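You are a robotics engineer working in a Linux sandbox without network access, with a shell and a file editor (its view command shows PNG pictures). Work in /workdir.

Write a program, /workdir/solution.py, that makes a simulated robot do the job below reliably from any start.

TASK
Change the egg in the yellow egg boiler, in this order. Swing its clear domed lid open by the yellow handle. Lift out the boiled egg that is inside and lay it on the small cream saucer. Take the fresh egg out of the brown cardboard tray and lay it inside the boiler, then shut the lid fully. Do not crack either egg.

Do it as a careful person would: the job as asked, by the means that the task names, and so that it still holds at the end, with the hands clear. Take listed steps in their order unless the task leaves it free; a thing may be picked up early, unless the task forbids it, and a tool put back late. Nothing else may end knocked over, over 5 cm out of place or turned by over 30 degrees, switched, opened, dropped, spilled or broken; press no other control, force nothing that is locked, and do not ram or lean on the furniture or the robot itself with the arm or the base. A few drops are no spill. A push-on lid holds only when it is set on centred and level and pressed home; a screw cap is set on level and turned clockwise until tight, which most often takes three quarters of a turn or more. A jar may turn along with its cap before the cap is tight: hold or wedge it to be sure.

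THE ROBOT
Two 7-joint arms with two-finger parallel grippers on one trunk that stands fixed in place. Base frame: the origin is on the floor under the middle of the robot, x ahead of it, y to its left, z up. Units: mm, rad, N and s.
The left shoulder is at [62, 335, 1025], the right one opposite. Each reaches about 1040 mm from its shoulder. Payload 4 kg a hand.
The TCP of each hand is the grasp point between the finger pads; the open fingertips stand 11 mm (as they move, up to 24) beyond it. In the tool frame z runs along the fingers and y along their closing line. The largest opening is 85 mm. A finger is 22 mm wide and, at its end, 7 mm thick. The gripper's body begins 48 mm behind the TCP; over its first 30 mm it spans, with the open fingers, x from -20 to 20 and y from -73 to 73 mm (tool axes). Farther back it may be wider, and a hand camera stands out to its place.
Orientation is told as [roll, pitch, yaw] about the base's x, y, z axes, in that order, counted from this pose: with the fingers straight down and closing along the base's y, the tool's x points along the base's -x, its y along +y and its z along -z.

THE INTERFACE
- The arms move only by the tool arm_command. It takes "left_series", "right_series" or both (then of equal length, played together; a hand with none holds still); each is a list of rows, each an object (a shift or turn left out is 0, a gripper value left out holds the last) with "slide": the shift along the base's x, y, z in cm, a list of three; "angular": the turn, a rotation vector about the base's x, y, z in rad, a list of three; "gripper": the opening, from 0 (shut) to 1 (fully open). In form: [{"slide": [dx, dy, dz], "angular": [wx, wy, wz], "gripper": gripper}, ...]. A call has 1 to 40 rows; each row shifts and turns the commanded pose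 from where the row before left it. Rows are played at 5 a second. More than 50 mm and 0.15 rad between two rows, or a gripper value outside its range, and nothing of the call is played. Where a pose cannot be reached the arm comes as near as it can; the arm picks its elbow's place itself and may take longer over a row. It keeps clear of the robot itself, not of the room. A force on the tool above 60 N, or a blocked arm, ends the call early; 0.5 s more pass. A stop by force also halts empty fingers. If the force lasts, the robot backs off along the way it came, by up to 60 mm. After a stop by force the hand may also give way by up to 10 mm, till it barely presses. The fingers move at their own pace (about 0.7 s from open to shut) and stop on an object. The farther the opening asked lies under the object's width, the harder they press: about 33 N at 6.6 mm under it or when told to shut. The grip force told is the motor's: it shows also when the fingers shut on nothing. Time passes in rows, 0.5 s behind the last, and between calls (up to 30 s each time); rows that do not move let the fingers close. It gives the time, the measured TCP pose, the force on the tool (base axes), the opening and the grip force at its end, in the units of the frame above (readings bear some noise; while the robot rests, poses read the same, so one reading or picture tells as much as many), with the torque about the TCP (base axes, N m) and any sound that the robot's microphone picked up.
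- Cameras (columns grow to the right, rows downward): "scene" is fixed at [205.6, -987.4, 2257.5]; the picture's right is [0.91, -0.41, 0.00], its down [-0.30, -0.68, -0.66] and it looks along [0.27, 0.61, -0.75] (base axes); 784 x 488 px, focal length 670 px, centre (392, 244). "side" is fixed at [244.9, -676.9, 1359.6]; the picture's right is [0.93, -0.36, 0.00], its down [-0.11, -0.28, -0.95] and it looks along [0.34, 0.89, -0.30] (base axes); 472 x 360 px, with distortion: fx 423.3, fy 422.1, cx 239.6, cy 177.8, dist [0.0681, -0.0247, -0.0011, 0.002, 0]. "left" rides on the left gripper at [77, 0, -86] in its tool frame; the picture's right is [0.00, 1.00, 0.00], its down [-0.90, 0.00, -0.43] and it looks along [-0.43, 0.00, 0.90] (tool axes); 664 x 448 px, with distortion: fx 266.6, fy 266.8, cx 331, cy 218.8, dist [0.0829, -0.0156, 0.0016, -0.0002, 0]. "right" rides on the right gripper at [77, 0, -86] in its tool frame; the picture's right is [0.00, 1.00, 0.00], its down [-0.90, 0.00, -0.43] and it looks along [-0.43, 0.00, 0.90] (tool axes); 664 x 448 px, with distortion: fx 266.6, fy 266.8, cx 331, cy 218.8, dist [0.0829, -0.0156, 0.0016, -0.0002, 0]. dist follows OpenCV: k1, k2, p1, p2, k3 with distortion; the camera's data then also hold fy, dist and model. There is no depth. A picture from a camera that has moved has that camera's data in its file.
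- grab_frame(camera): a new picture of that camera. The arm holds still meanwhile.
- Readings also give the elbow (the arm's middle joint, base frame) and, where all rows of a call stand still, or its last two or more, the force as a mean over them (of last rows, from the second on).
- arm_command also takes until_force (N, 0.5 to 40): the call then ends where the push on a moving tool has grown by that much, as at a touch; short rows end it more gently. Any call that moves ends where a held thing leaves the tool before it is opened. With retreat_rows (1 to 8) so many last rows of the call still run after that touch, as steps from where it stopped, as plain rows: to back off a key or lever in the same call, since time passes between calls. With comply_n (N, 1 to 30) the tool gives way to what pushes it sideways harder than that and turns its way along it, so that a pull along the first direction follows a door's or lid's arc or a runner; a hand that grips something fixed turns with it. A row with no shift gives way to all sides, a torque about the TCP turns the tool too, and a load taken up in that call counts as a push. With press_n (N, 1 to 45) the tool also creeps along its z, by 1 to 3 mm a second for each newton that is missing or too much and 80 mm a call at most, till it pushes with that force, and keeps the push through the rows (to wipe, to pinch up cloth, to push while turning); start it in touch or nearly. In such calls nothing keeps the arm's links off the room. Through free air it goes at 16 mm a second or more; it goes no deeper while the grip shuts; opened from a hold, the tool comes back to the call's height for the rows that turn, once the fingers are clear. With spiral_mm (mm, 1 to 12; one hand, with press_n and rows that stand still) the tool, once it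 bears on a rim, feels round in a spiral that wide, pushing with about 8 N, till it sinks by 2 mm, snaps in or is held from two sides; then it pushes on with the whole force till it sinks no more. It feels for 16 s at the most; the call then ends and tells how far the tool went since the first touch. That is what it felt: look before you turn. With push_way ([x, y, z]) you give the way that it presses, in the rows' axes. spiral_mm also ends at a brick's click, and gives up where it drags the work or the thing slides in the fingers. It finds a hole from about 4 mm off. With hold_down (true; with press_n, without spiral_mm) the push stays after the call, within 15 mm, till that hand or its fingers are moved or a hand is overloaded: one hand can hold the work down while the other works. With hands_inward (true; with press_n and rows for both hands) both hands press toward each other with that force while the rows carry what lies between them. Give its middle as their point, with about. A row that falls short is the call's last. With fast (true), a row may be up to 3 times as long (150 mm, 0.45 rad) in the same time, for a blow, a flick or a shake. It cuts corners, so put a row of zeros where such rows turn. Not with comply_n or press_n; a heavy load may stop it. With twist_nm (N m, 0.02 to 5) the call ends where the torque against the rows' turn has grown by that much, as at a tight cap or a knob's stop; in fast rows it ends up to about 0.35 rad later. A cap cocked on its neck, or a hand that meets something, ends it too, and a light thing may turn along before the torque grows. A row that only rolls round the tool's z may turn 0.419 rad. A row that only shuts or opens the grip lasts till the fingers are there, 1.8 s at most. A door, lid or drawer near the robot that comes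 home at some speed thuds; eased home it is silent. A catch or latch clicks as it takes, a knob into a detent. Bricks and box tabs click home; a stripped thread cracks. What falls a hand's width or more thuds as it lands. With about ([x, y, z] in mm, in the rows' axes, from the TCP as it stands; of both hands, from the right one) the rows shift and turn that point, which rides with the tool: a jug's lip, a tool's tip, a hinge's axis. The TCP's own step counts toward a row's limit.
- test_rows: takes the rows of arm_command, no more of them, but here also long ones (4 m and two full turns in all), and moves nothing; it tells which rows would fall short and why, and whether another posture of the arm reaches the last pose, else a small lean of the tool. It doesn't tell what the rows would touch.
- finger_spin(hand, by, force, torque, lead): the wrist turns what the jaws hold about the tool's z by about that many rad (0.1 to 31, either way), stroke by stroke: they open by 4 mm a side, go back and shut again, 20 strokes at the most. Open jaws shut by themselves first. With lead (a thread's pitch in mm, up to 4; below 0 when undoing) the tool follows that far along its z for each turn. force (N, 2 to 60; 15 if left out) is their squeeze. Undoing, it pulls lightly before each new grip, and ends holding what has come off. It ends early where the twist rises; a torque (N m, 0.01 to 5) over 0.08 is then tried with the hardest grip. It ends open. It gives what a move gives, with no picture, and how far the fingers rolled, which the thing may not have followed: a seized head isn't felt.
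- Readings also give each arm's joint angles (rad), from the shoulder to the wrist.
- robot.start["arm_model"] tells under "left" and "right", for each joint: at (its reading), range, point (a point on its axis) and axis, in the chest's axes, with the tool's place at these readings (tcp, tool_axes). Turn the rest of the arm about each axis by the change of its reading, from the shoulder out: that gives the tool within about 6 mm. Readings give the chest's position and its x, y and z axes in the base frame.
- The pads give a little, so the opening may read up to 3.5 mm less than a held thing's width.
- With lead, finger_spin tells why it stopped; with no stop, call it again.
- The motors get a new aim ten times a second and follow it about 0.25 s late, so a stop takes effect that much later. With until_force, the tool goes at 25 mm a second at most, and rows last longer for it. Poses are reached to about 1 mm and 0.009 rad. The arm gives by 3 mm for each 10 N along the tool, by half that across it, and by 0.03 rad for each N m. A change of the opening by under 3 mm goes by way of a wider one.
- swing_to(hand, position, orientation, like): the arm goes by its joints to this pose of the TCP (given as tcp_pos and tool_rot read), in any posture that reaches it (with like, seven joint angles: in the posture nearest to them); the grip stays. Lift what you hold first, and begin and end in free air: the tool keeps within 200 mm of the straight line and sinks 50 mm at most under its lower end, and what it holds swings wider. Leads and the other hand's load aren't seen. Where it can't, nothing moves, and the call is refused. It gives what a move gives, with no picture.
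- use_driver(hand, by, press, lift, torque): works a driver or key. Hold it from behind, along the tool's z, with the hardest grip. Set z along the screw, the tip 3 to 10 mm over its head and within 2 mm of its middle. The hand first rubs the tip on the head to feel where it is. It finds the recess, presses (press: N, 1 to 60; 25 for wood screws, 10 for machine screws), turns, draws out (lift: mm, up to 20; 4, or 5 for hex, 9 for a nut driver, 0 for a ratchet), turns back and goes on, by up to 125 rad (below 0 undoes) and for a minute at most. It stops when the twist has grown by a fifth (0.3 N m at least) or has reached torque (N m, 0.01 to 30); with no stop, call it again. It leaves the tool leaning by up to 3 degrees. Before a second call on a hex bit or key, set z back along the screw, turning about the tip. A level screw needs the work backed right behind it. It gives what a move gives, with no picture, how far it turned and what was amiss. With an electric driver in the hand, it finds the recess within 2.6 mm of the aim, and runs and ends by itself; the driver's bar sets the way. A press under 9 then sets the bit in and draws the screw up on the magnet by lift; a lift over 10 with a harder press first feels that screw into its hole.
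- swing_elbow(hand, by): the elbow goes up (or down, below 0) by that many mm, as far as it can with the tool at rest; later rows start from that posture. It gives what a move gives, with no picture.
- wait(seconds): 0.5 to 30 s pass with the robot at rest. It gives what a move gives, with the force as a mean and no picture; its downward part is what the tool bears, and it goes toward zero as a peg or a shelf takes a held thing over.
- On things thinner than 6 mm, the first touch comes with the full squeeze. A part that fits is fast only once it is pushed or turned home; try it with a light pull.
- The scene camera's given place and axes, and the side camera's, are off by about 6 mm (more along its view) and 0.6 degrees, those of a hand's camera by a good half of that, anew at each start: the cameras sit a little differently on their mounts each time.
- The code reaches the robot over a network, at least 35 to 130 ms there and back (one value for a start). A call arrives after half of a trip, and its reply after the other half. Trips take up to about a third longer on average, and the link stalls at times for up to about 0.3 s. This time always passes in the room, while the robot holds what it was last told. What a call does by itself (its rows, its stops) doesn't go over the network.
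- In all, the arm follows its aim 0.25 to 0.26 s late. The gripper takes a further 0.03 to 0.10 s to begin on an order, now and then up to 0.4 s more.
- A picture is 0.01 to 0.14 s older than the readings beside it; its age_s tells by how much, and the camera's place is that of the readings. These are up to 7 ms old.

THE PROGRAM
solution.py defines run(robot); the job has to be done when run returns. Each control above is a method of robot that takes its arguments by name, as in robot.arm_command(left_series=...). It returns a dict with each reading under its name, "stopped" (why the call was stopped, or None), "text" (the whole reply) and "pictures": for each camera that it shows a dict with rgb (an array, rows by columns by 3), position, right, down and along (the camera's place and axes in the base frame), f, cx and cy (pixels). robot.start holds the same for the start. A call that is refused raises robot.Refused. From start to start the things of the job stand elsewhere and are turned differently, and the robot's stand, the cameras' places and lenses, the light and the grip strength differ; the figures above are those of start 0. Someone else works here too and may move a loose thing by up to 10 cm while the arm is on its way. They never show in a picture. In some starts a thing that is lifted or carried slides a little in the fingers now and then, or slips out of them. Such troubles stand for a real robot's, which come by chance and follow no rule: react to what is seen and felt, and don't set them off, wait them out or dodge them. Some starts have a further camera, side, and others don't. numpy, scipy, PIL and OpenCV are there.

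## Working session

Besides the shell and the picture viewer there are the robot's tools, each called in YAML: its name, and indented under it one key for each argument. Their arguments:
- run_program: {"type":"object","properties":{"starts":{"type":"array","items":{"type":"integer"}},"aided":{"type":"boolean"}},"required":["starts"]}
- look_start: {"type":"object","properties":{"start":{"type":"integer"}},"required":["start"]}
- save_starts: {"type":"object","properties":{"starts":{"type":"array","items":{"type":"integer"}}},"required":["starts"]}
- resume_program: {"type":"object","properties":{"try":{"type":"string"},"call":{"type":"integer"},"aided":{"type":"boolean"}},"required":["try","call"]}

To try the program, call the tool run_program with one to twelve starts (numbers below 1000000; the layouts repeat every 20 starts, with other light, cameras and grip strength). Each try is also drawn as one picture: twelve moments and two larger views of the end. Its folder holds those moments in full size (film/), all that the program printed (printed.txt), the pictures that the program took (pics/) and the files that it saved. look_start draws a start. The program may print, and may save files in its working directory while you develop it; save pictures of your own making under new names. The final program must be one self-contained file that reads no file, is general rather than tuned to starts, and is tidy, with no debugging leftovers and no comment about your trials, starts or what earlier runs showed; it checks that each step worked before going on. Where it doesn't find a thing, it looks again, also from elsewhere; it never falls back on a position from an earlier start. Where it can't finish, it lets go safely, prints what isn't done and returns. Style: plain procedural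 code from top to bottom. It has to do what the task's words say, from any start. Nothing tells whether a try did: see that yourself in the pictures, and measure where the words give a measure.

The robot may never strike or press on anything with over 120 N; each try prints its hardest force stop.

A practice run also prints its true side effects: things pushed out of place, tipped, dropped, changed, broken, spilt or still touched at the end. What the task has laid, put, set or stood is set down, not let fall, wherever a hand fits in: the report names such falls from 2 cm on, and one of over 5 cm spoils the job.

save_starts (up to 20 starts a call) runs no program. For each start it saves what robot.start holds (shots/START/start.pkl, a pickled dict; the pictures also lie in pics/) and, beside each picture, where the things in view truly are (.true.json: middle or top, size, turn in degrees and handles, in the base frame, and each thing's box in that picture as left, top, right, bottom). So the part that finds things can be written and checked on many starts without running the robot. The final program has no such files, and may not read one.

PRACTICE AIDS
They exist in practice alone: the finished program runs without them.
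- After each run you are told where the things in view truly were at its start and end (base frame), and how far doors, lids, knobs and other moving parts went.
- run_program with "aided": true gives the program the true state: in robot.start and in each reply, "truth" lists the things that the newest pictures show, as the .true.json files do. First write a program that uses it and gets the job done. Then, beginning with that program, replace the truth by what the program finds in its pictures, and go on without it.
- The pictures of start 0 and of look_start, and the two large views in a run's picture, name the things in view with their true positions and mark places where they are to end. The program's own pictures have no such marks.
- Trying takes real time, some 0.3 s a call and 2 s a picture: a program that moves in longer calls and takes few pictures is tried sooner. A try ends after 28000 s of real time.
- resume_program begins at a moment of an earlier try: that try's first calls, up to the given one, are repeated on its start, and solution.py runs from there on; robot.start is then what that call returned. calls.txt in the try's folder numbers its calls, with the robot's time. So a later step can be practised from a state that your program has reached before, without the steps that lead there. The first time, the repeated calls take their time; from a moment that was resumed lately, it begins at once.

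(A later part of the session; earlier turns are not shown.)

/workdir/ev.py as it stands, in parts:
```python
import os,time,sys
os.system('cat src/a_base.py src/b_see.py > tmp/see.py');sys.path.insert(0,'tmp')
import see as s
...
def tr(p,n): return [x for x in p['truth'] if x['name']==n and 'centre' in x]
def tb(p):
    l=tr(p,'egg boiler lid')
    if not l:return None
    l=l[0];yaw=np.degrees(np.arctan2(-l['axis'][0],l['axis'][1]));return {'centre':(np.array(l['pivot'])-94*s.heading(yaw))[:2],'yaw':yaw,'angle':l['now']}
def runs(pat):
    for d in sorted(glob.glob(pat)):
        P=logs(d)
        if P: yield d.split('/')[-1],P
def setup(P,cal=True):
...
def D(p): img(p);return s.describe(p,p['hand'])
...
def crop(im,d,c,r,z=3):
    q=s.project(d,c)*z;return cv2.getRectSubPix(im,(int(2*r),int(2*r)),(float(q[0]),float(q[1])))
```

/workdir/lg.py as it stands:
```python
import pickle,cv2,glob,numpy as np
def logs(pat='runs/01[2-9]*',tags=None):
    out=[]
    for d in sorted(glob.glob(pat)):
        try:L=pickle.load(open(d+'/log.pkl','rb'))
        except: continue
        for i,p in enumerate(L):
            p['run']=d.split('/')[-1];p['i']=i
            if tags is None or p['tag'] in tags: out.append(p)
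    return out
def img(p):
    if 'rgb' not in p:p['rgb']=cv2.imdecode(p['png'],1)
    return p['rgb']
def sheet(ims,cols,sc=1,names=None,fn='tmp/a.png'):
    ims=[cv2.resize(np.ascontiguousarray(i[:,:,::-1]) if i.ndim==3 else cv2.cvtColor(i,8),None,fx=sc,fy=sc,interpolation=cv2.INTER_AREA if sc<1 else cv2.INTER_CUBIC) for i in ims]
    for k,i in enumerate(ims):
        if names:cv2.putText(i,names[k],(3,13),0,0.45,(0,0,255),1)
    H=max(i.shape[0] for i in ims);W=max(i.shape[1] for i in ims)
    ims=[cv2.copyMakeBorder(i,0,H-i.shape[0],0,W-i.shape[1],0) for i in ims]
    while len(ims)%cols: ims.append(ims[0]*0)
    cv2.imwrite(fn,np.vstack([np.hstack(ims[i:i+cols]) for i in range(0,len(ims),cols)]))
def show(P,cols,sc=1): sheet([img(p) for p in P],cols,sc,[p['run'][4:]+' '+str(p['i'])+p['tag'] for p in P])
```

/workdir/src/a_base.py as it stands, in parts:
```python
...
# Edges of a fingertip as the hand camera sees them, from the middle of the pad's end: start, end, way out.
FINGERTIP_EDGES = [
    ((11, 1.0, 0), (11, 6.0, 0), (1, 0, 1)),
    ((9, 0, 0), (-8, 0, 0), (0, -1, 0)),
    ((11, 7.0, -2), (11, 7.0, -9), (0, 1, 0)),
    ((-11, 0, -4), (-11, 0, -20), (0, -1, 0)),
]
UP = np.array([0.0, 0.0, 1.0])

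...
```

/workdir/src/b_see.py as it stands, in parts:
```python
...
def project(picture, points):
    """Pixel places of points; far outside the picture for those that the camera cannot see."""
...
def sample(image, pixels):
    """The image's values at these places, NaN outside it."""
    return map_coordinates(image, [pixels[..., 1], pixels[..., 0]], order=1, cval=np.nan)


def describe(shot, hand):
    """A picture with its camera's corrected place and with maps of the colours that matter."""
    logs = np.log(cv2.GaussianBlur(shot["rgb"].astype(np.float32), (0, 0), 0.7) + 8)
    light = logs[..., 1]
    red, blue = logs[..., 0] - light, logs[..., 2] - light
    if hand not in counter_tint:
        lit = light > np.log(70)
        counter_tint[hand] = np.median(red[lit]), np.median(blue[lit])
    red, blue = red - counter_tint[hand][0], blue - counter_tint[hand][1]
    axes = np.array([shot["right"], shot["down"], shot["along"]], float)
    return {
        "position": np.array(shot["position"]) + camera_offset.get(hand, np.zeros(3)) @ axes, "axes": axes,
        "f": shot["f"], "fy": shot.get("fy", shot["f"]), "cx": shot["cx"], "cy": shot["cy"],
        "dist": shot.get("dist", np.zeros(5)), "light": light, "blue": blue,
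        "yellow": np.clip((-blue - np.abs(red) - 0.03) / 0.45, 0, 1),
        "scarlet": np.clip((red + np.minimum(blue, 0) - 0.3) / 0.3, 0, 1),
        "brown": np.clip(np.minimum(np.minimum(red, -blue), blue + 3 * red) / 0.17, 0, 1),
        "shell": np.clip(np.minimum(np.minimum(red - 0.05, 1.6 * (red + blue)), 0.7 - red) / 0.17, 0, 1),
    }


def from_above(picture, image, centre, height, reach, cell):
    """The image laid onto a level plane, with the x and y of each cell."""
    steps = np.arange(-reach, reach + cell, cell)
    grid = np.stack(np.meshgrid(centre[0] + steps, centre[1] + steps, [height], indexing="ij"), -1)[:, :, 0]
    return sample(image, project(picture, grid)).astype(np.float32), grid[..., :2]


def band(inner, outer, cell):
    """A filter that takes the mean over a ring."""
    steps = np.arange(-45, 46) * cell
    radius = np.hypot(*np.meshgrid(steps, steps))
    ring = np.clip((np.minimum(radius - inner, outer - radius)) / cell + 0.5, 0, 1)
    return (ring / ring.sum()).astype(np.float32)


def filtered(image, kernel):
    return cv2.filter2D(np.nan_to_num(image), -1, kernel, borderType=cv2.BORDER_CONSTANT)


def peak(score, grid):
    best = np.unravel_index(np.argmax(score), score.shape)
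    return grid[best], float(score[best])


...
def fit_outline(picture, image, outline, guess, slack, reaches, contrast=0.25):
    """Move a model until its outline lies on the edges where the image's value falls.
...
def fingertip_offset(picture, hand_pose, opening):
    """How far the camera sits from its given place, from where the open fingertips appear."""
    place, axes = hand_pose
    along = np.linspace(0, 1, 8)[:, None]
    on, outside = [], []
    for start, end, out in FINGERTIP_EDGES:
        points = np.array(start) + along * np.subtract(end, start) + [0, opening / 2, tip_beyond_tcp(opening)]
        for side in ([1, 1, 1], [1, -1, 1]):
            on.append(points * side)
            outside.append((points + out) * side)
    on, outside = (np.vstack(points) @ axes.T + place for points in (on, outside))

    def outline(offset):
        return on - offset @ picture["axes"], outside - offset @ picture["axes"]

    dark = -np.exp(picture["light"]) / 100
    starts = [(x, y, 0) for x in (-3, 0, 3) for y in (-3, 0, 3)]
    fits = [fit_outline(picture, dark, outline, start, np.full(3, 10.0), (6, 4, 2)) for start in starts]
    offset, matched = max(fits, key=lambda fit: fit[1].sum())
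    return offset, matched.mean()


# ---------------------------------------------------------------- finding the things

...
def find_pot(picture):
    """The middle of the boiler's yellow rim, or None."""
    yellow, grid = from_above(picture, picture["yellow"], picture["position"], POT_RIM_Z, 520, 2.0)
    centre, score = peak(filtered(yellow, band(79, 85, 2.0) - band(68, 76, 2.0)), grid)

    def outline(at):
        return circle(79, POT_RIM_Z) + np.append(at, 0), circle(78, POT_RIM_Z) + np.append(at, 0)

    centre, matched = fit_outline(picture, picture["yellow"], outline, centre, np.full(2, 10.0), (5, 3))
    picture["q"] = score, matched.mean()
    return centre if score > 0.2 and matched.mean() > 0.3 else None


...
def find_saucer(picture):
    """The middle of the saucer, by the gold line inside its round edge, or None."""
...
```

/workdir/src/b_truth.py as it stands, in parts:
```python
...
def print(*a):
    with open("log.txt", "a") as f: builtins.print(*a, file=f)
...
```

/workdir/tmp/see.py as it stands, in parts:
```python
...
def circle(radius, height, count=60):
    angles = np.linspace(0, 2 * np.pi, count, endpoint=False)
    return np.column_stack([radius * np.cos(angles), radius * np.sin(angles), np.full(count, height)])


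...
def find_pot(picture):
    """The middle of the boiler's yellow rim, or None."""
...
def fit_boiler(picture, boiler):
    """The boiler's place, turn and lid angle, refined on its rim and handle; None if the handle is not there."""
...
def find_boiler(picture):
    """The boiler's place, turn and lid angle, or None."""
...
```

View /workdir/tmp/a.png

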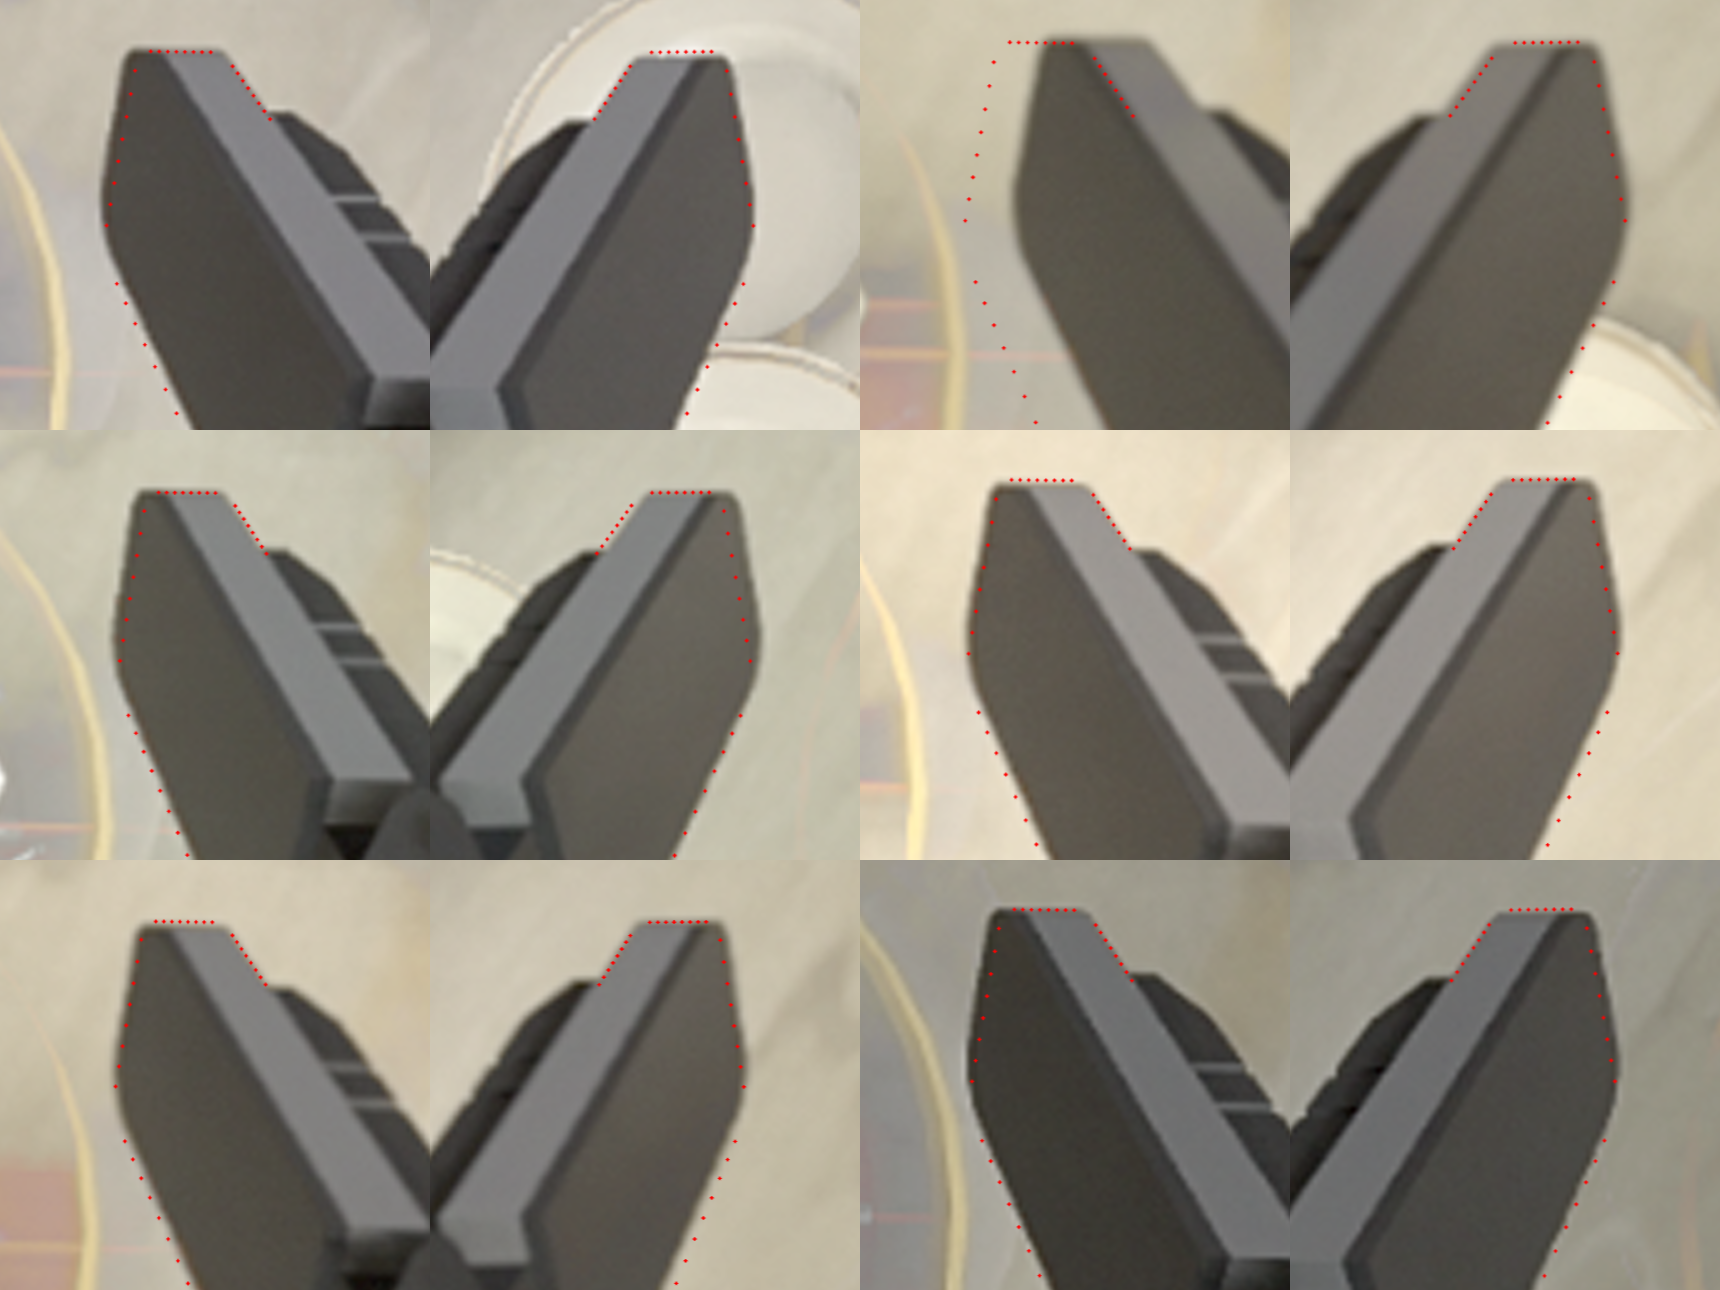

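```bash
cd /workdir; python - <<'E'
s=open('src/b_see.py').read()
old=s[s.index('    dark = -np.exp(picture["light"]) / 100\n    starts'):s.index('# ---------------------------------------------------------------- finding the things')]
new='''    dark = np.clip(np.log(np.median(np.exp(picture["light"]))) - picture["light"], 0, 0.6) / 0.6
    trials = np.mgrid[-12:12.1:1.0, -12:12.1:1.0, -16:16.1:2.0].reshape(3, -1).T
    moved = (trials @ picture["axes"])[:, None]
    inner, outer = (sample(dark, project(picture, points[::3] - moved)) for points in (2 * on - outside, outside))
    guess = trials[np.argmax(np.nan_to_num(inner - outer).sum(axis=1))]
    offset, matched = fit_outline(picture, -np.exp(picture["light"]) / 100, outline, guess, np.full(3, 10.0), (4, 3))
    return offset, matched.mean()


'''
open('src/b_see.py','w').write(s.replace(old,new))
E
cat > t.py <<'E'
from ev import *
for name,P in runs('runs/01[23]_start*'):
    setup(P,False)
    for h in('right','left'):
        Q=[p for p in P if p['hand']==h and p['opening']>84]
        out=[]
        for p in Q[:5]:
            t0=time.time();o,q=s.fingertip_offset(D(p),p['tool'],p['opening']);out.append('%s %.2f'%(o,q))
        print(name[4:],h[0],' '.join(out),'%.2f'%(time.time()-t0))
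E
python t.py
```

```text
start4 r [-3.3 -3.3 -0. ] 0.80 [-3.6 -2.8  0.1] 0.81 [-4.4 -3.4 -0.5] 0.61 [-3.3 -3.3 -0.3] 0.88 [-3.7 -2.9 -0. ] 0.83 0.12
start4 l [ 2.2 -3.6  0.5] 0.88 [ 2.9 -3.9  0.4] 0.83 [ 5.1 -5.9 -7.1] 0.52 0.12
start0 r [-0.7 -2.8  1.6] 0.61 [-1.  -2.1  0.4] 0.83 [-1.4 -2.2 -0.1] 0.52 [-1.  -2.   0.8] 0.83 [-1.1 -1.8  0. ] 0.86 0.11
start0 l [-1.9 -0.4  2.5] 0.73 [-1.5 -1.3  2.7] 0.84 [ 1.8 -1.3 -4.3] 0.59 0.11
start11 r [ 0.5 -2.8 11. ] 0.75 [ 0.1 -2.7 10.6] 0.81 [-0.5 -2.4 11.2] 0.41 [ 0.4 -2.8 11.6] 0.80 [ 0.2 -2.7 10.6] 0.84 0.11
start11 l [-3.  -2.5  0.4] 0.89 [-2.8 -2.6  0.6] 0.88 [-0.  -2.5 -5.9] 0.53 0.11
start13 r [ 1.7  0.4 -7. ] 0.89 [ 1.3  0.6 -6.3] 0.83 [ 1.2  0.4 -7. ] 0.59 [ 1.2  0.8 -7. ] 0.84 [ 2.   0.3 -7.4] 0.89 0.11
start13 l [ 4.9  0.3 -1.6] 0.91 [ 4.7  0.3 -2.2] 0.77 [ 5.2 -0.8 -2.6] 0.64 0.11
start16 r [ 1.4 -3.1  0.4] 0.70 [ 1.1 -3.3  0.7] 0.89 [ 1.1 -3.2  1. ] 0.56 [ 1.1 -2.9  1.3] 0.83 [ 1.2 -2.8  1.7] 0.84 0.11
start16 l [-2.6 -3.   4.6] 0.72 [-2.1 -3.1  4.8] 0.84 [-2.  -2.3  4.2] 0.56 0.11
start18 r [-1.1 -2.5 -6.6] 0.94 [-1.8 -2.3 -6.4] 0.91 [-2.5 -2.2 -7.3] 0.56 [-1.9 -2.2 -6.5] 0.91 [-1.5 -1.9 -6.1] 0.92 0.11
start18 l [-0.6 -4.5  0.2] 0.83 [-0.3 -4.2  0. ] 0.75 [-0.9 -4.5 -0.4] 0.55 0.11
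start2 r [ 0.6 -5.1  0.3] 0.78 [ 0.  -5.3 -0.5] 0.86 [-0.4 -4.6 -0.2] 0.61 [ 0.2 -4.8  0.4] 0.86 [ 0.7 -5.7 -0.1] 0.83 0.11
start2 l [ 1.3  2.6 -1.3] 0.86 [ 1.9  2.8 -1.7] 0.70 [ 3.5  0.4 -9.2] 0.50 0.11
start7 r [ 1.  -2.1 -4.5] 0.70 [ 0.7 -2.3 -5. ] 0.86 [ 0.8 -1.8 -4.5] 0.58 [ 1.  -2.2 -5.2] 0.83 [ 0.9 -2.1 -5. ] 0.86 0.11
start7 l [ 1.2  1.3 -4.4] 0.92 [ 1.5  1.  -4.1] 0.91 [ 1.3  0.8 -4.4] 0.73 0.11
start8 r [-3.9 -4.  -1.4] 0.73 [-4.2 -4.1 -0.3] 0.81 [-4.6 -4.  -1.4] 0.59 [-4.3 -4.  -1. ] 0.83 [-4.1 -3.9 -1. ] 0.81 0.11
start8 l [ 0.1 -1.1 -4.9] 0.70 [ 0.7 -0.9 -4.1] 0.89 [ 1.8 -1.3 -4.2] 0.81 0.11
```

```bash
cd /workdir; cat > t.py <<'E'
from ev import *
import collections
R=collections.defaultdict(list)
for name,P in runs('runs/01[23]_start*'):
    cal=setup(P,True)
    for p in P:
        if (p['tag'] in('survey','boiler','potegg_far','potegg_near','pot_held')) and p['i'] in(0,3,6,8,9,18,19):
            d=D(p);t=tb(p)
            if t is None: continue
            def outline(at): return s.circle(79,975)+at,s.circle(78,975)+at
            v,m=s.fit_outline(d,d['yellow'],outline,[*t['centre'],0],np.full(3,10.),(9,5,3))
            e=v-[*t['centre'],0]
            R[p['i'],p['tag']].append([*(d['axes']@e),*e,m.mean()*10,np.linalg.norm(d['position']-[*t['centre'],975])])
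for k,v in R.items():
    v=np.array(v);print(k,len(v),'mean',v.mean(0),'sd',v.std(0))
print(np.array(R[6,'boiler']));print(np.array(R[8,'potegg_far']));print(np.array(R[18,'pot_held']))
E
python t.py
```

```text
(0, 'survey') 9 mean [  0.1  -3.5   4.    4.4  -0.1  -2.9   5.5 401.6] sd [ 1.3  0.9  1.7  1.   1.3  1.7  0.6 17.4]
(3, 'boiler') 9 mean [  1.   -2.9   5.9   4.3  -1.   -4.9   7.6 333.2] sd [1.  0.7 0.7 0.7 1.  0.7 0.2 5.5]
(6, 'boiler') 9 mean [  0.8  -2.9   5.8   4.3  -0.7  -4.8   9.3 332.1] sd [1.1 0.9 0.8 0.8 1.1 0.9 0.  4.8]
(8, 'potegg_far') 9 mean [ -0.7  -2.    3.4   3.    0.7  -2.5   9.3 276.1] sd [0.7 0.8 0.8 0.7 0.7 0.9 0.  3.8]
(9, 'potegg_near') 9 mean [ -0.7  -1.4   1.7   2.1   0.7  -0.7   4.6 164.7] sd [0.4 0.6 0.7 0.8 0.4 0.4 0.1 3.8]
(18, 'pot_held') 9 mean [ -0.2  -1.5   1.8   0.5   0.6  -2.2   7.4 171.3] sd [0.6 0.7 0.5 0.6 0.7 0.6 0.1 5. ]
(19, 'boiler') 9 mean [  0.7  -2.7   5.6   4.   -0.7  -4.7  10.  332.4] sd [1.1 0.8 0.7 0.7 1.1 0.8 0.  5.1]
[[  0.6  -2.8   4.9   3.9  -0.6  -4.    9.3 330.7]
 [ -1.1  -3.8   5.9   5.2   1.2  -4.7   9.3 328.7]
 [ -0.1  -3.4   5.5   4.6   0.1  -4.4   9.3 322.1]
 [  0.3  -4.2   5.4   5.4  -0.2  -4.2   9.3 338.4]
 [  1.   -3.4   4.5   4.4  -0.9  -3.6   9.3 330.2]
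 [  2.2  -2.    7.5   3.9  -2.2  -6.7   9.3 339. ]
 [ -0.1  -1.1   6.4   2.7   0.1  -5.9   9.3 333.3]
 [  1.7  -3.2   5.9   4.6  -1.7  -4.9   9.3 331.8]
 [  2.5  -2.4   5.9   3.8  -2.5  -5.1   9.3 334.4]]
[[ -1.   -1.7   3.2   2.6   1.   -2.4   9.3 274.6]
 [ -0.7  -3.    2.2   3.5   0.7  -1.1   9.3 274.1]
 [ -1.3  -2.9   2.3   3.5   1.3  -1.1   9.3 274.8]
 [ -1.3  -3.    3.5   4.1   1.3  -2.3   9.3 279.9]
 [ -0.5  -0.7   3.6   1.9   0.6  -3.2   9.3 268. ]
 [ -1.6  -1.5   4.    2.7   1.6  -3.2   9.3 275.5]
 [ -0.6  -2.2   4.6   3.7   0.5  -3.5   9.3 278. ]
 [ -0.6  -1.4   4.2   2.8   0.6  -3.5   9.3 278.7]
 [  1.1  -1.6   3.1   2.5  -1.1  -2.3   9.3 281.7]]
[[ -0.5  -1.2   1.7   0.1   0.3  -2.1   7.3 170.1]
 [ -1.1  -2.6   2.7   0.    1.2  -3.7   7.2 171. ]
 [  0.7  -3.    1.5   1.4   2.   -2.3   7.3 159.9]
 [  0.2  -1.4   1.9   0.8   0.4  -2.2   7.5 176.8]
 [  0.2  -1.8   1.1   0.7   1.1  -1.7   7.3 169.3]
 [  0.7  -1.1   2.    1.4   0.2  -2.    7.5 176.1]
 [ -0.1  -0.5   2.    0.5  -0.4  -2.    7.3 168.6]
 [ -0.9  -1.2   1.9  -0.2   0.3  -2.4   7.5 176.6]
 [ -0.7  -1.2   1.   -0.3   0.6  -1.6   7.3 173.3]]
```

```bash
cd /workdir; sed -i 's|"yellow": np.clip((-blue - np.abs(red) - 0.03) / 0.45, 0, 1),|"yellow": np.clip((-blue - np.abs(red) - 0.03) / 0.45, 0, 2),|' src/b_see.py; cat > t.py <<'E'
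from ev import *
import collections
RUNS=list(runs('runs/01[23]_start*'))
for w,w2,t in((11,11,7),(9,9,7),(9,10,7.3),(9,9,7.5)):
  s.FINGERTIP_EDGES=[((w, 1.0, 0), (w, 6.0, 0), (1, 0, 1)),((w-2, 0, 0), (-w2+3, 0, 0), (0, -1, 0)),((w, t, -2), (w, t, -9), (0, 1, 0)),((-w2, 0, -4), (-w2, 0, -20), (0, -1, 0))]
  R=collections.defaultdict(list);C=[]
  for name,P in RUNS:
    cal=setup(P,True);C+=[[*o,q*10] for o,q in cal.values()]
    for p in P:
        if (p['tag'] in('survey','boiler','potegg_far','potegg_near','pot_held')) and p['i'] in(8,9,18,19):
            d=D(p);t=tb(p)
            if t is None: continue
            def outline(at): return s.circle(79,975)+at,s.circle(78,975)+at
            v,m=s.fit_outline(d,d['yellow'],outline,[*t['centre'],0],np.full(3,10.),(9,5,3))
            e=v-[*t['centre'],0]
            R[p['i'],p['tag']].append([*(d['axes']@e),*e,m.mean()*10,np.linalg.norm(d['position']-[*t['centre'],975])])
  print(w,w2,np.mean(C,0),np.std(C,0))
  for k,v in R.items():
    v=np.array(v);print('  ',k,len(v),'mean',v.mean(0),'sd',v.std(0))
E
python t.py
```

```text
11 11 [-0.1 -2.  -0.6  8. ] [2.2 2.  4.1 0.9]
   (8, 'potegg_far') 9 mean [ -0.8  -1.9   2.2   2.5   0.7  -1.5   9.3 276.1] sd [0.7 0.8 0.8 0.7 0.7 0.9 0.  3.8]
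   (9, 'potegg_near') 9 mean [ -0.6  -1.5   0.8   1.7   0.6   0.2   4.6 164.7] sd [0.4 0.6 0.8 0.9 0.4 0.6 0.1 3.8]
   (18, 'pot_held') 9 mean [ -0.2  -1.6   1.2   0.3   0.9  -1.8   7.4 171.3] sd [0.6 0.7 0.5 0.6 0.7 0.6 0.1 5. ]
   (19, 'boiler') 9 mean [  0.6  -2.3   4.1   3.3  -0.6  -3.4  10.  332.4] sd [1.1 0.8 0.8 0.7 1.1 0.9 0.  5.1]
9 9 [-0.1 -0.6 -2.   7.2] [2.2 2.1 3.9 0.6]
   (8, 'potegg_far') 9 mean [ -0.7  -0.5   0.9   0.7   0.6  -0.7   9.3 277.6] sd [0.7 0.8 0.8 0.7 0.7 1.  0.  3.6]
   (9, 'potegg_near') 9 mean [ -0.5  -0.2  -0.3   0.    0.5   0.4   4.6 165.6] sd [0.4 0.6 0.7 0.7 0.4 0.5 0.1 3.7]
   (18, 'pot_held') 9 mean [ -0.3  -0.2  -0.3  -0.3   0.4   0.1   7.4 172.8] sd [0.7 0.8 0.5 0.7 0.9 0.3 0.1 4.8]
   (19, 'boiler') 9 mean [  0.6  -1.    2.5   1.6  -0.6  -2.2  10.  334.2] sd [0.9 0.8 1.  0.7 0.9 1.1 0.  4.8]
9 10 [-0.1 -0.6 -1.7  8.7] [2.2 2.1 4.  0.8]
   (8, 'potegg_far') 9 mean [ -0.7  -0.4   1.2   0.8   0.7  -1.    9.3 277.3] sd [0.7 0.8 0.9 0.7 0.7 1.  0.  3.6]
   (9, 'potegg_near') 9 mean [ -0.5  -0.1   0.    0.1   0.5   0.    4.6 165.2] sd [0.4 0.6 0.7 0.8 0.4 0.5 0.1 3.7]
   (18, 'pot_held') 9 mean [ -0.3  -0.2  -0.1  -0.2   0.2  -0.1   7.4 172.6] sd [0.6 0.8 0.4 0.6 0.8 0.2 0.1 4.9]
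   (19, 'boiler') 9 mean [  0.6  -0.9   2.8   1.6  -0.6  -2.5  10.  333.9] sd [1.  0.8 1.  0.7 1.  1.1 0.  4.9]
9 9 [-0.1 -0.6 -2.2  8.5] [2.2 2.1 4.  0.9]
   (8, 'potegg_far') 9 mean [ -0.7  -0.5   0.7   0.7   0.6  -0.5   9.3 277.7] sd [0.7 0.8 0.9 0.7 0.7 1.  0.  3.6]
   (9, 'potegg_near') 9 mean [ -0.5  -0.2  -0.4  -0.    0.5   0.5   4.6 165.7] sd [0.4 0.5 0.6 0.7 0.4 0.5 0.1 3.7]
   (18, 'pot_held') 9 mean [ -0.3  -0.3  -0.5  -0.3   0.4   0.2   7.4 173. ] sd [0.6 0.8 0.4 0.7 0.8 0.2 0.1 5. ]
   (19, 'boiler') 9 mean [  0.6  -1.    2.4   1.6  -0.6  -2.1  10.  334.3] sd [0.9 0.8 0.9 0.7 0.9 1.  0.  4.9]
```

```bash
cd /workdir; python - <<'E'
s=open('src/a_base.py').read()
a=s.index('FINGERTIP_EDGES = [');b=s.index('UP = ')
s=s[:a]+'''FINGERTIP_EDGES = [
    ((9, 1, 0), (9, 6, 0), (1, 0, 1)),
    ((7, 0, 0), (-7, 0, 0), (0, -1, 0)),
    ((9, 7.3, -2), (9, 7.3, -9), (0, 1, 0)),
    ((-10, 0, -4), (-10, 0, -20), (0, -1, 0)),
]
'''+s[b:]
open('src/a_base.py','w').write(s)
E
cat > t.py <<'E'
from ev import *
import collections
R=collections.defaultdict(list)
for name,P in runs('runs/01[23]_start*'):
    cal=setup(P,True)
    for p in P:
        if p['tag'] in('survey','boiler','front','side'):
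            d=D(p);t=tb(p)
            if t is None: continue
            t0=time.time()
            b=s.find_boiler(d) if p['tag'] in('survey','boiler') else s.fit_boiler(d,{'centre':t['centre']+[1,-1],'yaw':t['yaw']+1,'angle':t['angle']+2})
            R[p['i'],p['tag']].append([*(b['centre']-t['centre']),b['yaw']-t['yaw'],b['angle']-t['angle'],t['angle'],*np.array(d['q'])*10,time.time()-t0] if b else [np.nan]*4+[t['angle'],*np.array(d['q'])*10,0])
for k,v in R.items():
    v=np.array(v);print(k,len(v),np.isnan(v[:,0]).sum(),'mean',np.nanmean(v,0),'sd',np.nanstd(v,0),'min',np.nanmin(v[:,5:7],0))
E
python t.py 2>/dev/null
```

```text
(0, 'survey') 9 0 mean [ 1.8 -0.2 -0.7 -0.6 22.7  9.1  5.4  0.2] sd [0.8 1.1 0.6 0.2 0.  0.9 0.6 0. ] min [7.7 4.7]
(1, 'boiler') 9 0 mean [ 0.8 -0.5 -0.2 -0.3 22.7  9.2  5.9  0.2] sd [0.7 0.8 0.5 0.1 0.  0.2 0.9 0. ] min [9.  4.8]
(2, 'front') 9 0 mean [-0.5 -0.8  0.8  0.3 22.7  8.9  4.4  0. ] sd [0.5 0.5 0.2 0.1 0.  0.3 0.7 0. ] min [8.3 2.7]
(3, 'boiler') 9 9 mean [ nan  nan  nan  nan 46.7  2.3  7.6  0. ] sd [nan nan nan nan 0.6 0.8 0.2 0. ] min [0.8 7.2]
(4, 'side') 9 0 mean [ 0.3 -0.7  0.3  0.  46.7  8.4  2.8  0. ] sd [1.1 1.3 0.3 0.3 0.6 0.2 0.7 0. ] min [8.1 1.5]
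(6, 'boiler') 9 9 mean [ nan  nan  nan  nan 89.5  1.7  9.3  0. ] sd [nan nan nan nan 1.  0.5 0.1 0. ] min [1.  9.2]
(19, 'boiler') 9 9 mean [ nan  nan  nan  nan 89.6  2.7 10.   0. ] sd [nan nan nan nan 1.  0.3 0.  0. ] min [ 2.1 10. ]
(20, 'side') 9 0 mean [-2.8 -0.6  0.8  0.9 89.6  8.6  0.4  0.1] sd [1.5 0.8 0.5 0.7 1.  1.4 0.3 0. ] min [5.2 0. ]
(22, 'boiler') 9 5 mean [-1.  -1.2 -0.7  0.5  0.6  5.1  3.2  0.1] sd [0.6 1.2 0.6 0.1 1.7 3.9 2.2 0.1] min [1.5 1. ]
(23, 'boiler') 8 4 mean [-0.8 -1.6 -0.7  0.5  0.   5.5  3.6  0.1] sd [0.4 0.4 0.7 0.1 0.  3.9 2.3 0.1] min [1.5 1. ]
(23, 'side') 1 0 mean [ 1.8 -1.  -1.3 -0.4  5.3  7.1  2.2  0.1] sd [0. 0. 0. 0. 0. 0. 0. 0.] min [7.1 2.2]
(25, 'boiler') 1 1 mean [nan nan nan nan 0.2 1.8 3.8 0. ] sd [nan nan nan nan  0.  0.  0.  0.] min [1.8 3.8]
(26, 'boiler') 1 1 mean [nan nan nan nan 0.  1.7 3.5 0. ] sd [nan nan nan nan  0.  0.  0.  0.] min [1.7 3.5]
```

```bash
cd /workdir; cat > t.py <<'E'
from ev import *
ims=[]
for name,P in runs('runs/013_start*'):
    setup(P,True)
    p=P[-1]
    d=D(p);t=tb(p);c=np.append(t['centre'],985)
    print(name,s.find_pot(d),d['q'])
    z=2
    for im in(img(p),cv2.cvtColor((d['yellow'].clip(0,1)*255).astype('uint8'),8)):
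        im=cv2.resize(im,None,fx=z,fy=z,interpolation=cv2.INTER_CUBIC)
        ims.append(crop(im,d,c,200,z))
sheet(ims,4,0.9)
E
python t.py
```

```text
013_start0 None (0.16363251209259033, np.float64(0.25))
013_start11 [609.3 -10.1] (0.2092079222202301, np.float64(0.5166666666666667))
013_start13 None (0.15401600301265717, np.float64(0.11666666666666667))
013_start16 None (0.17305216193199158, np.float64(0.35))
013_start18 [659.5 -12. ] (0.2172866016626358, np.float64(0.5166666666666667))
013_start2 None (0.15939243137836456, np.float64(0.1))
013_start7 [660.1  39.2] (0.24823524057865143, np.float64(0.65))
013_start8 None (0.15313886106014252, np.float64(0.1))
```

View /workdir/tmp/a.png

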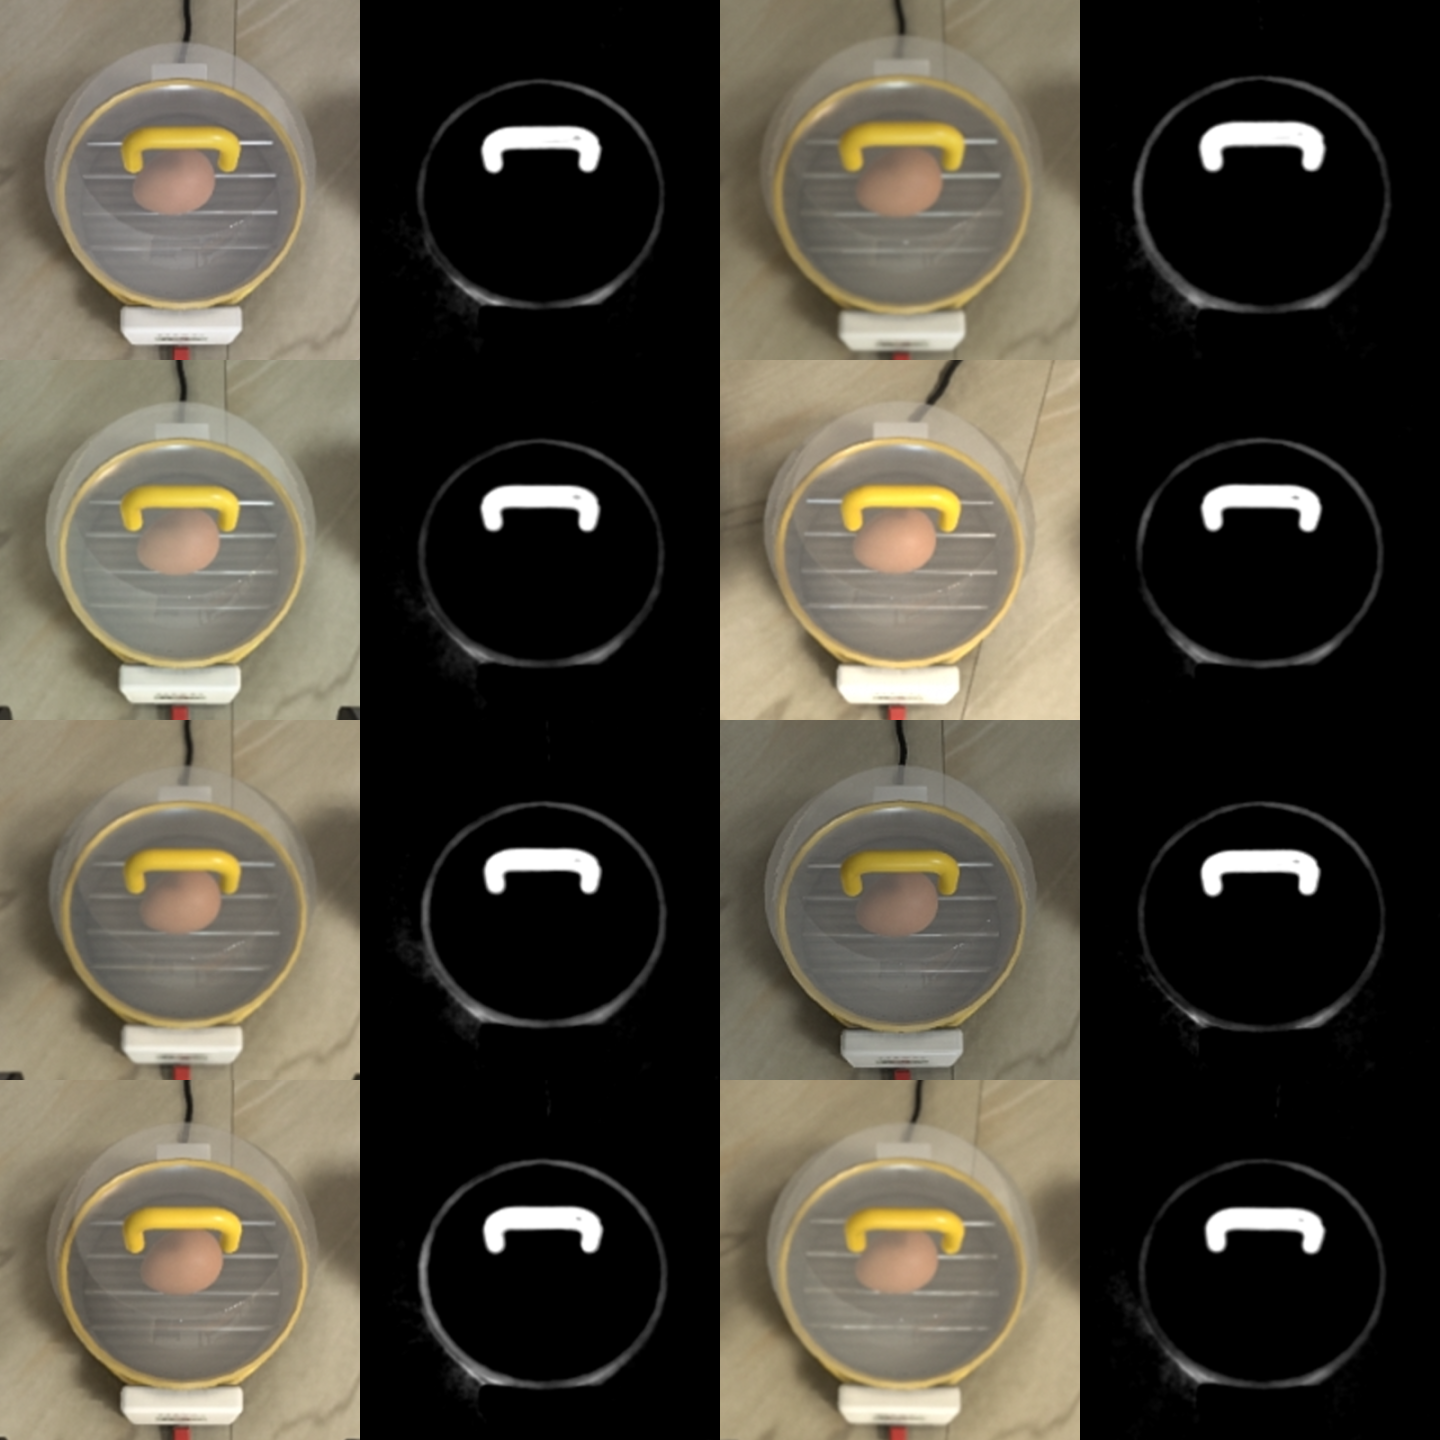

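```bash
cd /workdir; python - <<'E'
s=open('src/b_see.py').read()
s=s.replace('"yellow": np.clip((-blue - np.abs(red) - 0.03) / 0.45, 0, 2),','"yellow": np.clip(0.1 - blue - np.abs(red), 0, 1) / 0.4,')
s=s.replace('''    centre, score = peak(filtered(yellow, band(79, 85, 2.0) - band(68, 76, 2.0)), grid)
''','''    ring = band(79, 85, 2.0) - 0.6 * band(68, 76, 2.0) - 0.4 * band(88, 91, 2.0)
    centre, score = peak(filtered(np.minimum(yellow, 0.6) / 0.6, ring), grid)
''')
s=s.replace("centre, np.full(2, 10.0), (5, 3))","centre, np.full(2, 10.0), (5, 3))")
open('src/b_see.py','w').write(s)
E
cat > t.py <<'E'
from ev import *
import collections
R=collections.defaultdict(list)
for name,P in runs('runs/01[23]_start*'):
    cal=setup(P,True);T=tb(P[0])
    for p in P:
        d=D(p);t=tb(p) or T
        yellow,grid=s.from_above(d,d['yellow'],d['position'],975,520,2.0)
        sc=s.filtered(np.minimum(yellow,.6)/.6,s.band(79,85,2.)-.6*s.band(68,76,2.)-.4*s.band(88,91,2.))
        near=np.linalg.norm(grid-t['centre'],axis=-1)
        c=s.find_pot(d)
        R[p['tag'],p['i'] if p['tag']=='boiler' else 0].append([100*sc[near<5].max(),100*sc[near>12].max(),100*d['q'][1],np.nan if c is None else np.linalg.norm(c-t['centre'])])
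for k,v in R.items():
    v=np.array(v);print(k,len(v),np.isnan(v[:,3]).sum(),'min',np.nanmin(v,0),'max',np.nanmax(v,0))
E
python t.py 2>/dev/null
```

```text
('survey', 0) 9 0 min [52.8  9.4 75.   0.8] max [58.5 13.5 91.7  2.6]
('boiler', 1) 9 0 min [58.3  8.9 86.7  0.8] max [65.7 11.1 91.7  2.4]
('front', 0) 9 0 min [50.3  9.6 70.   0.4] max [68.7 10.1 91.7  2.3]
('boiler', 3) 9 0 min [57.1  8.6 85.   0.8] max [62.2 11.2 91.7  2.6]
('side', 0) 19 9 min [0.5 7.2 8.3 0.4] max [48.3 12.8 70.   4.4]
('sideend', 0) 19 9 min [-0.   6.4  6.7  0.5] max [52.4 11.6 66.7  2.4]
('boiler', 6) 9 0 min [61.   8.5 88.3  0.8] max [66.8 11.3 95.   2.3]
('saucer_survey', 0) 9 3 min [ 0.1 10.7  8.3  0.9] max [37.4 14.5 56.7  4.2]
('potegg_far', 0) 9 0 min [62.1  7.1 93.3  0.4] max [70.3 10.8 95.   2. ]
('potegg_near', 0) 9 0 min [35.7  6.4 45.   0.4] max [38.3  7.9 48.3  1.3]
('held', 0) 9 9 min [11.7  6.6 15.   nan] max [17.6  8.2 21.7  nan]
('saucer_high', 0) 9 6 min [-0.   9.   0.   2.6] max [26.1 20.2 36.7  7.2]
('saucer_low', 0) 9 9 min [0.  7.1 1.7 nan] max [13.8 13.3 20.   nan]
('saucer_done', 0) 9 5 min [ 9.6  8.9 11.7  2.4] max [44.5 25.  75.  10.9]
('tray_survey', 0) 9 3 min [11.6 10.8  8.3  0.9] max [35.3 14.3 56.7  2.8]
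('tray_near', 0) 18 18 min [-0.   7.2  5.   nan] max [ 0.  11.6 11.7  nan]
('pinch', 0) 9 9 min [0.  6.2 3.3 nan] max [ 0.   8.8 10.   nan]
('pot_held', 0) 9 0 min [52.9  7.5 73.3  0.2] max [59.2  9.8 76.7  1.8]
('boiler', 19) 9 0 min [ 67.5   7.9 100.    0.7] max [ 73.9  10.9 100.    2.5]
('boiler', 22) 9 0 min [65.3  8.3 88.3  0.1] max [ 77.6  10.5 100.    2.5]
('boiler', 23) 8 0 min [ 65.7   8.3 100.    0.9] max [ 77.8  10.4 100.    2.7]
('boiler', 25) 1 0 min [ 73.2   8.2 100.    0.4] max [ 73.2   8.2 100.    0.4]
('boiler', 26) 1 0 min [ 72.4   8.5 100.    0.4] max [ 72.4   8.5 100.    0.4]
```

```bash
cd /workdir; sed -i 's/return centre if score > 0.2 and matched.mean() > 0.3 else None/return centre if score > 0.3 and matched.mean() > 0.4 else None/' src/b_see.py; cat > t.py <<'E'
from ev import *
import collections
R=collections.defaultdict(list)
def rep(R):
  for k,v in R.items():
    v=np.array(v,float);print(k,len(v),np.isnan(v[:,-1]).sum(),'min',np.nanmin(v,0),'max',np.nanmax(v,0))
for name,P in runs('runs/01[23]_start*'):
    cal=setup(P,True);T=None
    for p in P:
        if tr(p,'saucer'): T=np.array(tr(p,'saucer')[0]['centre'][:2])
        if T is None or p['tag'] in('side','sideend','front'): continue
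        d=D(p);cell=1.6
        blue, grid = s.from_above(d, d["blue"] + 0.3 * d["light"], d["position"], 921, 400, cell)
        line = np.clip(cv2.GaussianBlur(blue, (0, 0), 2.5) - blue, -0.06, 0.06) / 0.06
        sc=s.filtered(line, s.band(60.5, 63.5, cell) - s.band(54, 58, cell))
        near=np.linalg.norm(grid-T,axis=-1)
        c=s.find_saucer(d)
        R[p['tag']].append([100*sc[near<5].max(initial=0),100*sc[near>12].max(),np.nan if c is None else np.linalg.norm(c-T)])
rep(R)
E
python t.py 2>/dev/null
```

```text
survey 9 1 min [21.9 40.4  2.8] max [ 59.5  58.4 392.7]
boiler 55 41 min [13.4 37.6  2.8] max [ 47.8  49.2 395.4]
saucer_survey 9 0 min [45.6 39.5  0.5] max [ 78.3  49.8 337.6]
potegg_far 9 9 min [ 0.3 42.2  nan] max [22.1 44.3  nan]
potegg_near 9 9 min [ 0.  37.9  nan] max [ 0.  43.7  nan]
held 9 1 min [  0.   44.8 307.2] max [  0.   59.1 433.7]
saucer_high 9 0 min [65.4 27.5  1.9] max [109.1  49.8   6.4]
saucer_low 9 0 min [11.7 28.7  3.7] max [101.1  73.1  11.4]
saucer_done 9 0 min [72.5 33.1  1.4] max [112.4  53.7   6.5]
tray_survey 9 1 min [ 0.  43.3  1.6] max [ 89.3  54.3 678.4]
tray_near 18 6 min [  0.   38.7 242.6] max [ 10.5  53.1 542.7]
pinch 9 7 min [  0.   34.7 224.3] max [  0.   58.4 226.1]
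pot_held 9 1 min [  0.   44.8 215.8] max [  0.   55.9 582.4]
```

```bash
cd /workdir; cat > t.py <<'E'
from ev import *
ims=[]
for name,P in list(runs('runs/013_start*'))[:5]:
    cal=setup(P,True);T=None
    for p in P:
        if tr(p,'saucer'): T=np.array(tr(p,'saucer')[0]['centre'][:2])
        if p['tag'] in('survey','saucer_survey','saucer_high'):
            d=D(p)
            rgb=np.dstack([s.from_above(d,img(p)[...,k].astype('f4'),T,920,85,0.6)[0] for k in range(3)])
            rgb=np.nan_to_num(rgb*1.2).clip(0,255).astype('uint8').copy()
            for a in range(0,360,30):
                for r in(62,68): cv2.circle(rgb,(int(141.7*16+16*r/.6*np.cos(np.radians(a))),int(141.7*16+16*r/.6*np.sin(np.radians(a)))),12,(255,0,0),-1,8,4)
            ims.append(rgb)
            b=s.from_above(d,d['blue'],T,920,85,0.6)[0]
            ims.append(np.nan_to_num(128+b*400).clip(0,255).astype('uint8'))
print(tr(p,'saucer'))
sheet(ims,6)
E
python t.py
```

```text
[{'name': 'saucer', 'centre': [404.0, 277.0, 911.0], 'size': [136.0, 136.0, 22.0], 'yaw': -43.0, 'tilt': 0, 'foot_top_z': [900.0, 922.0]}]
```

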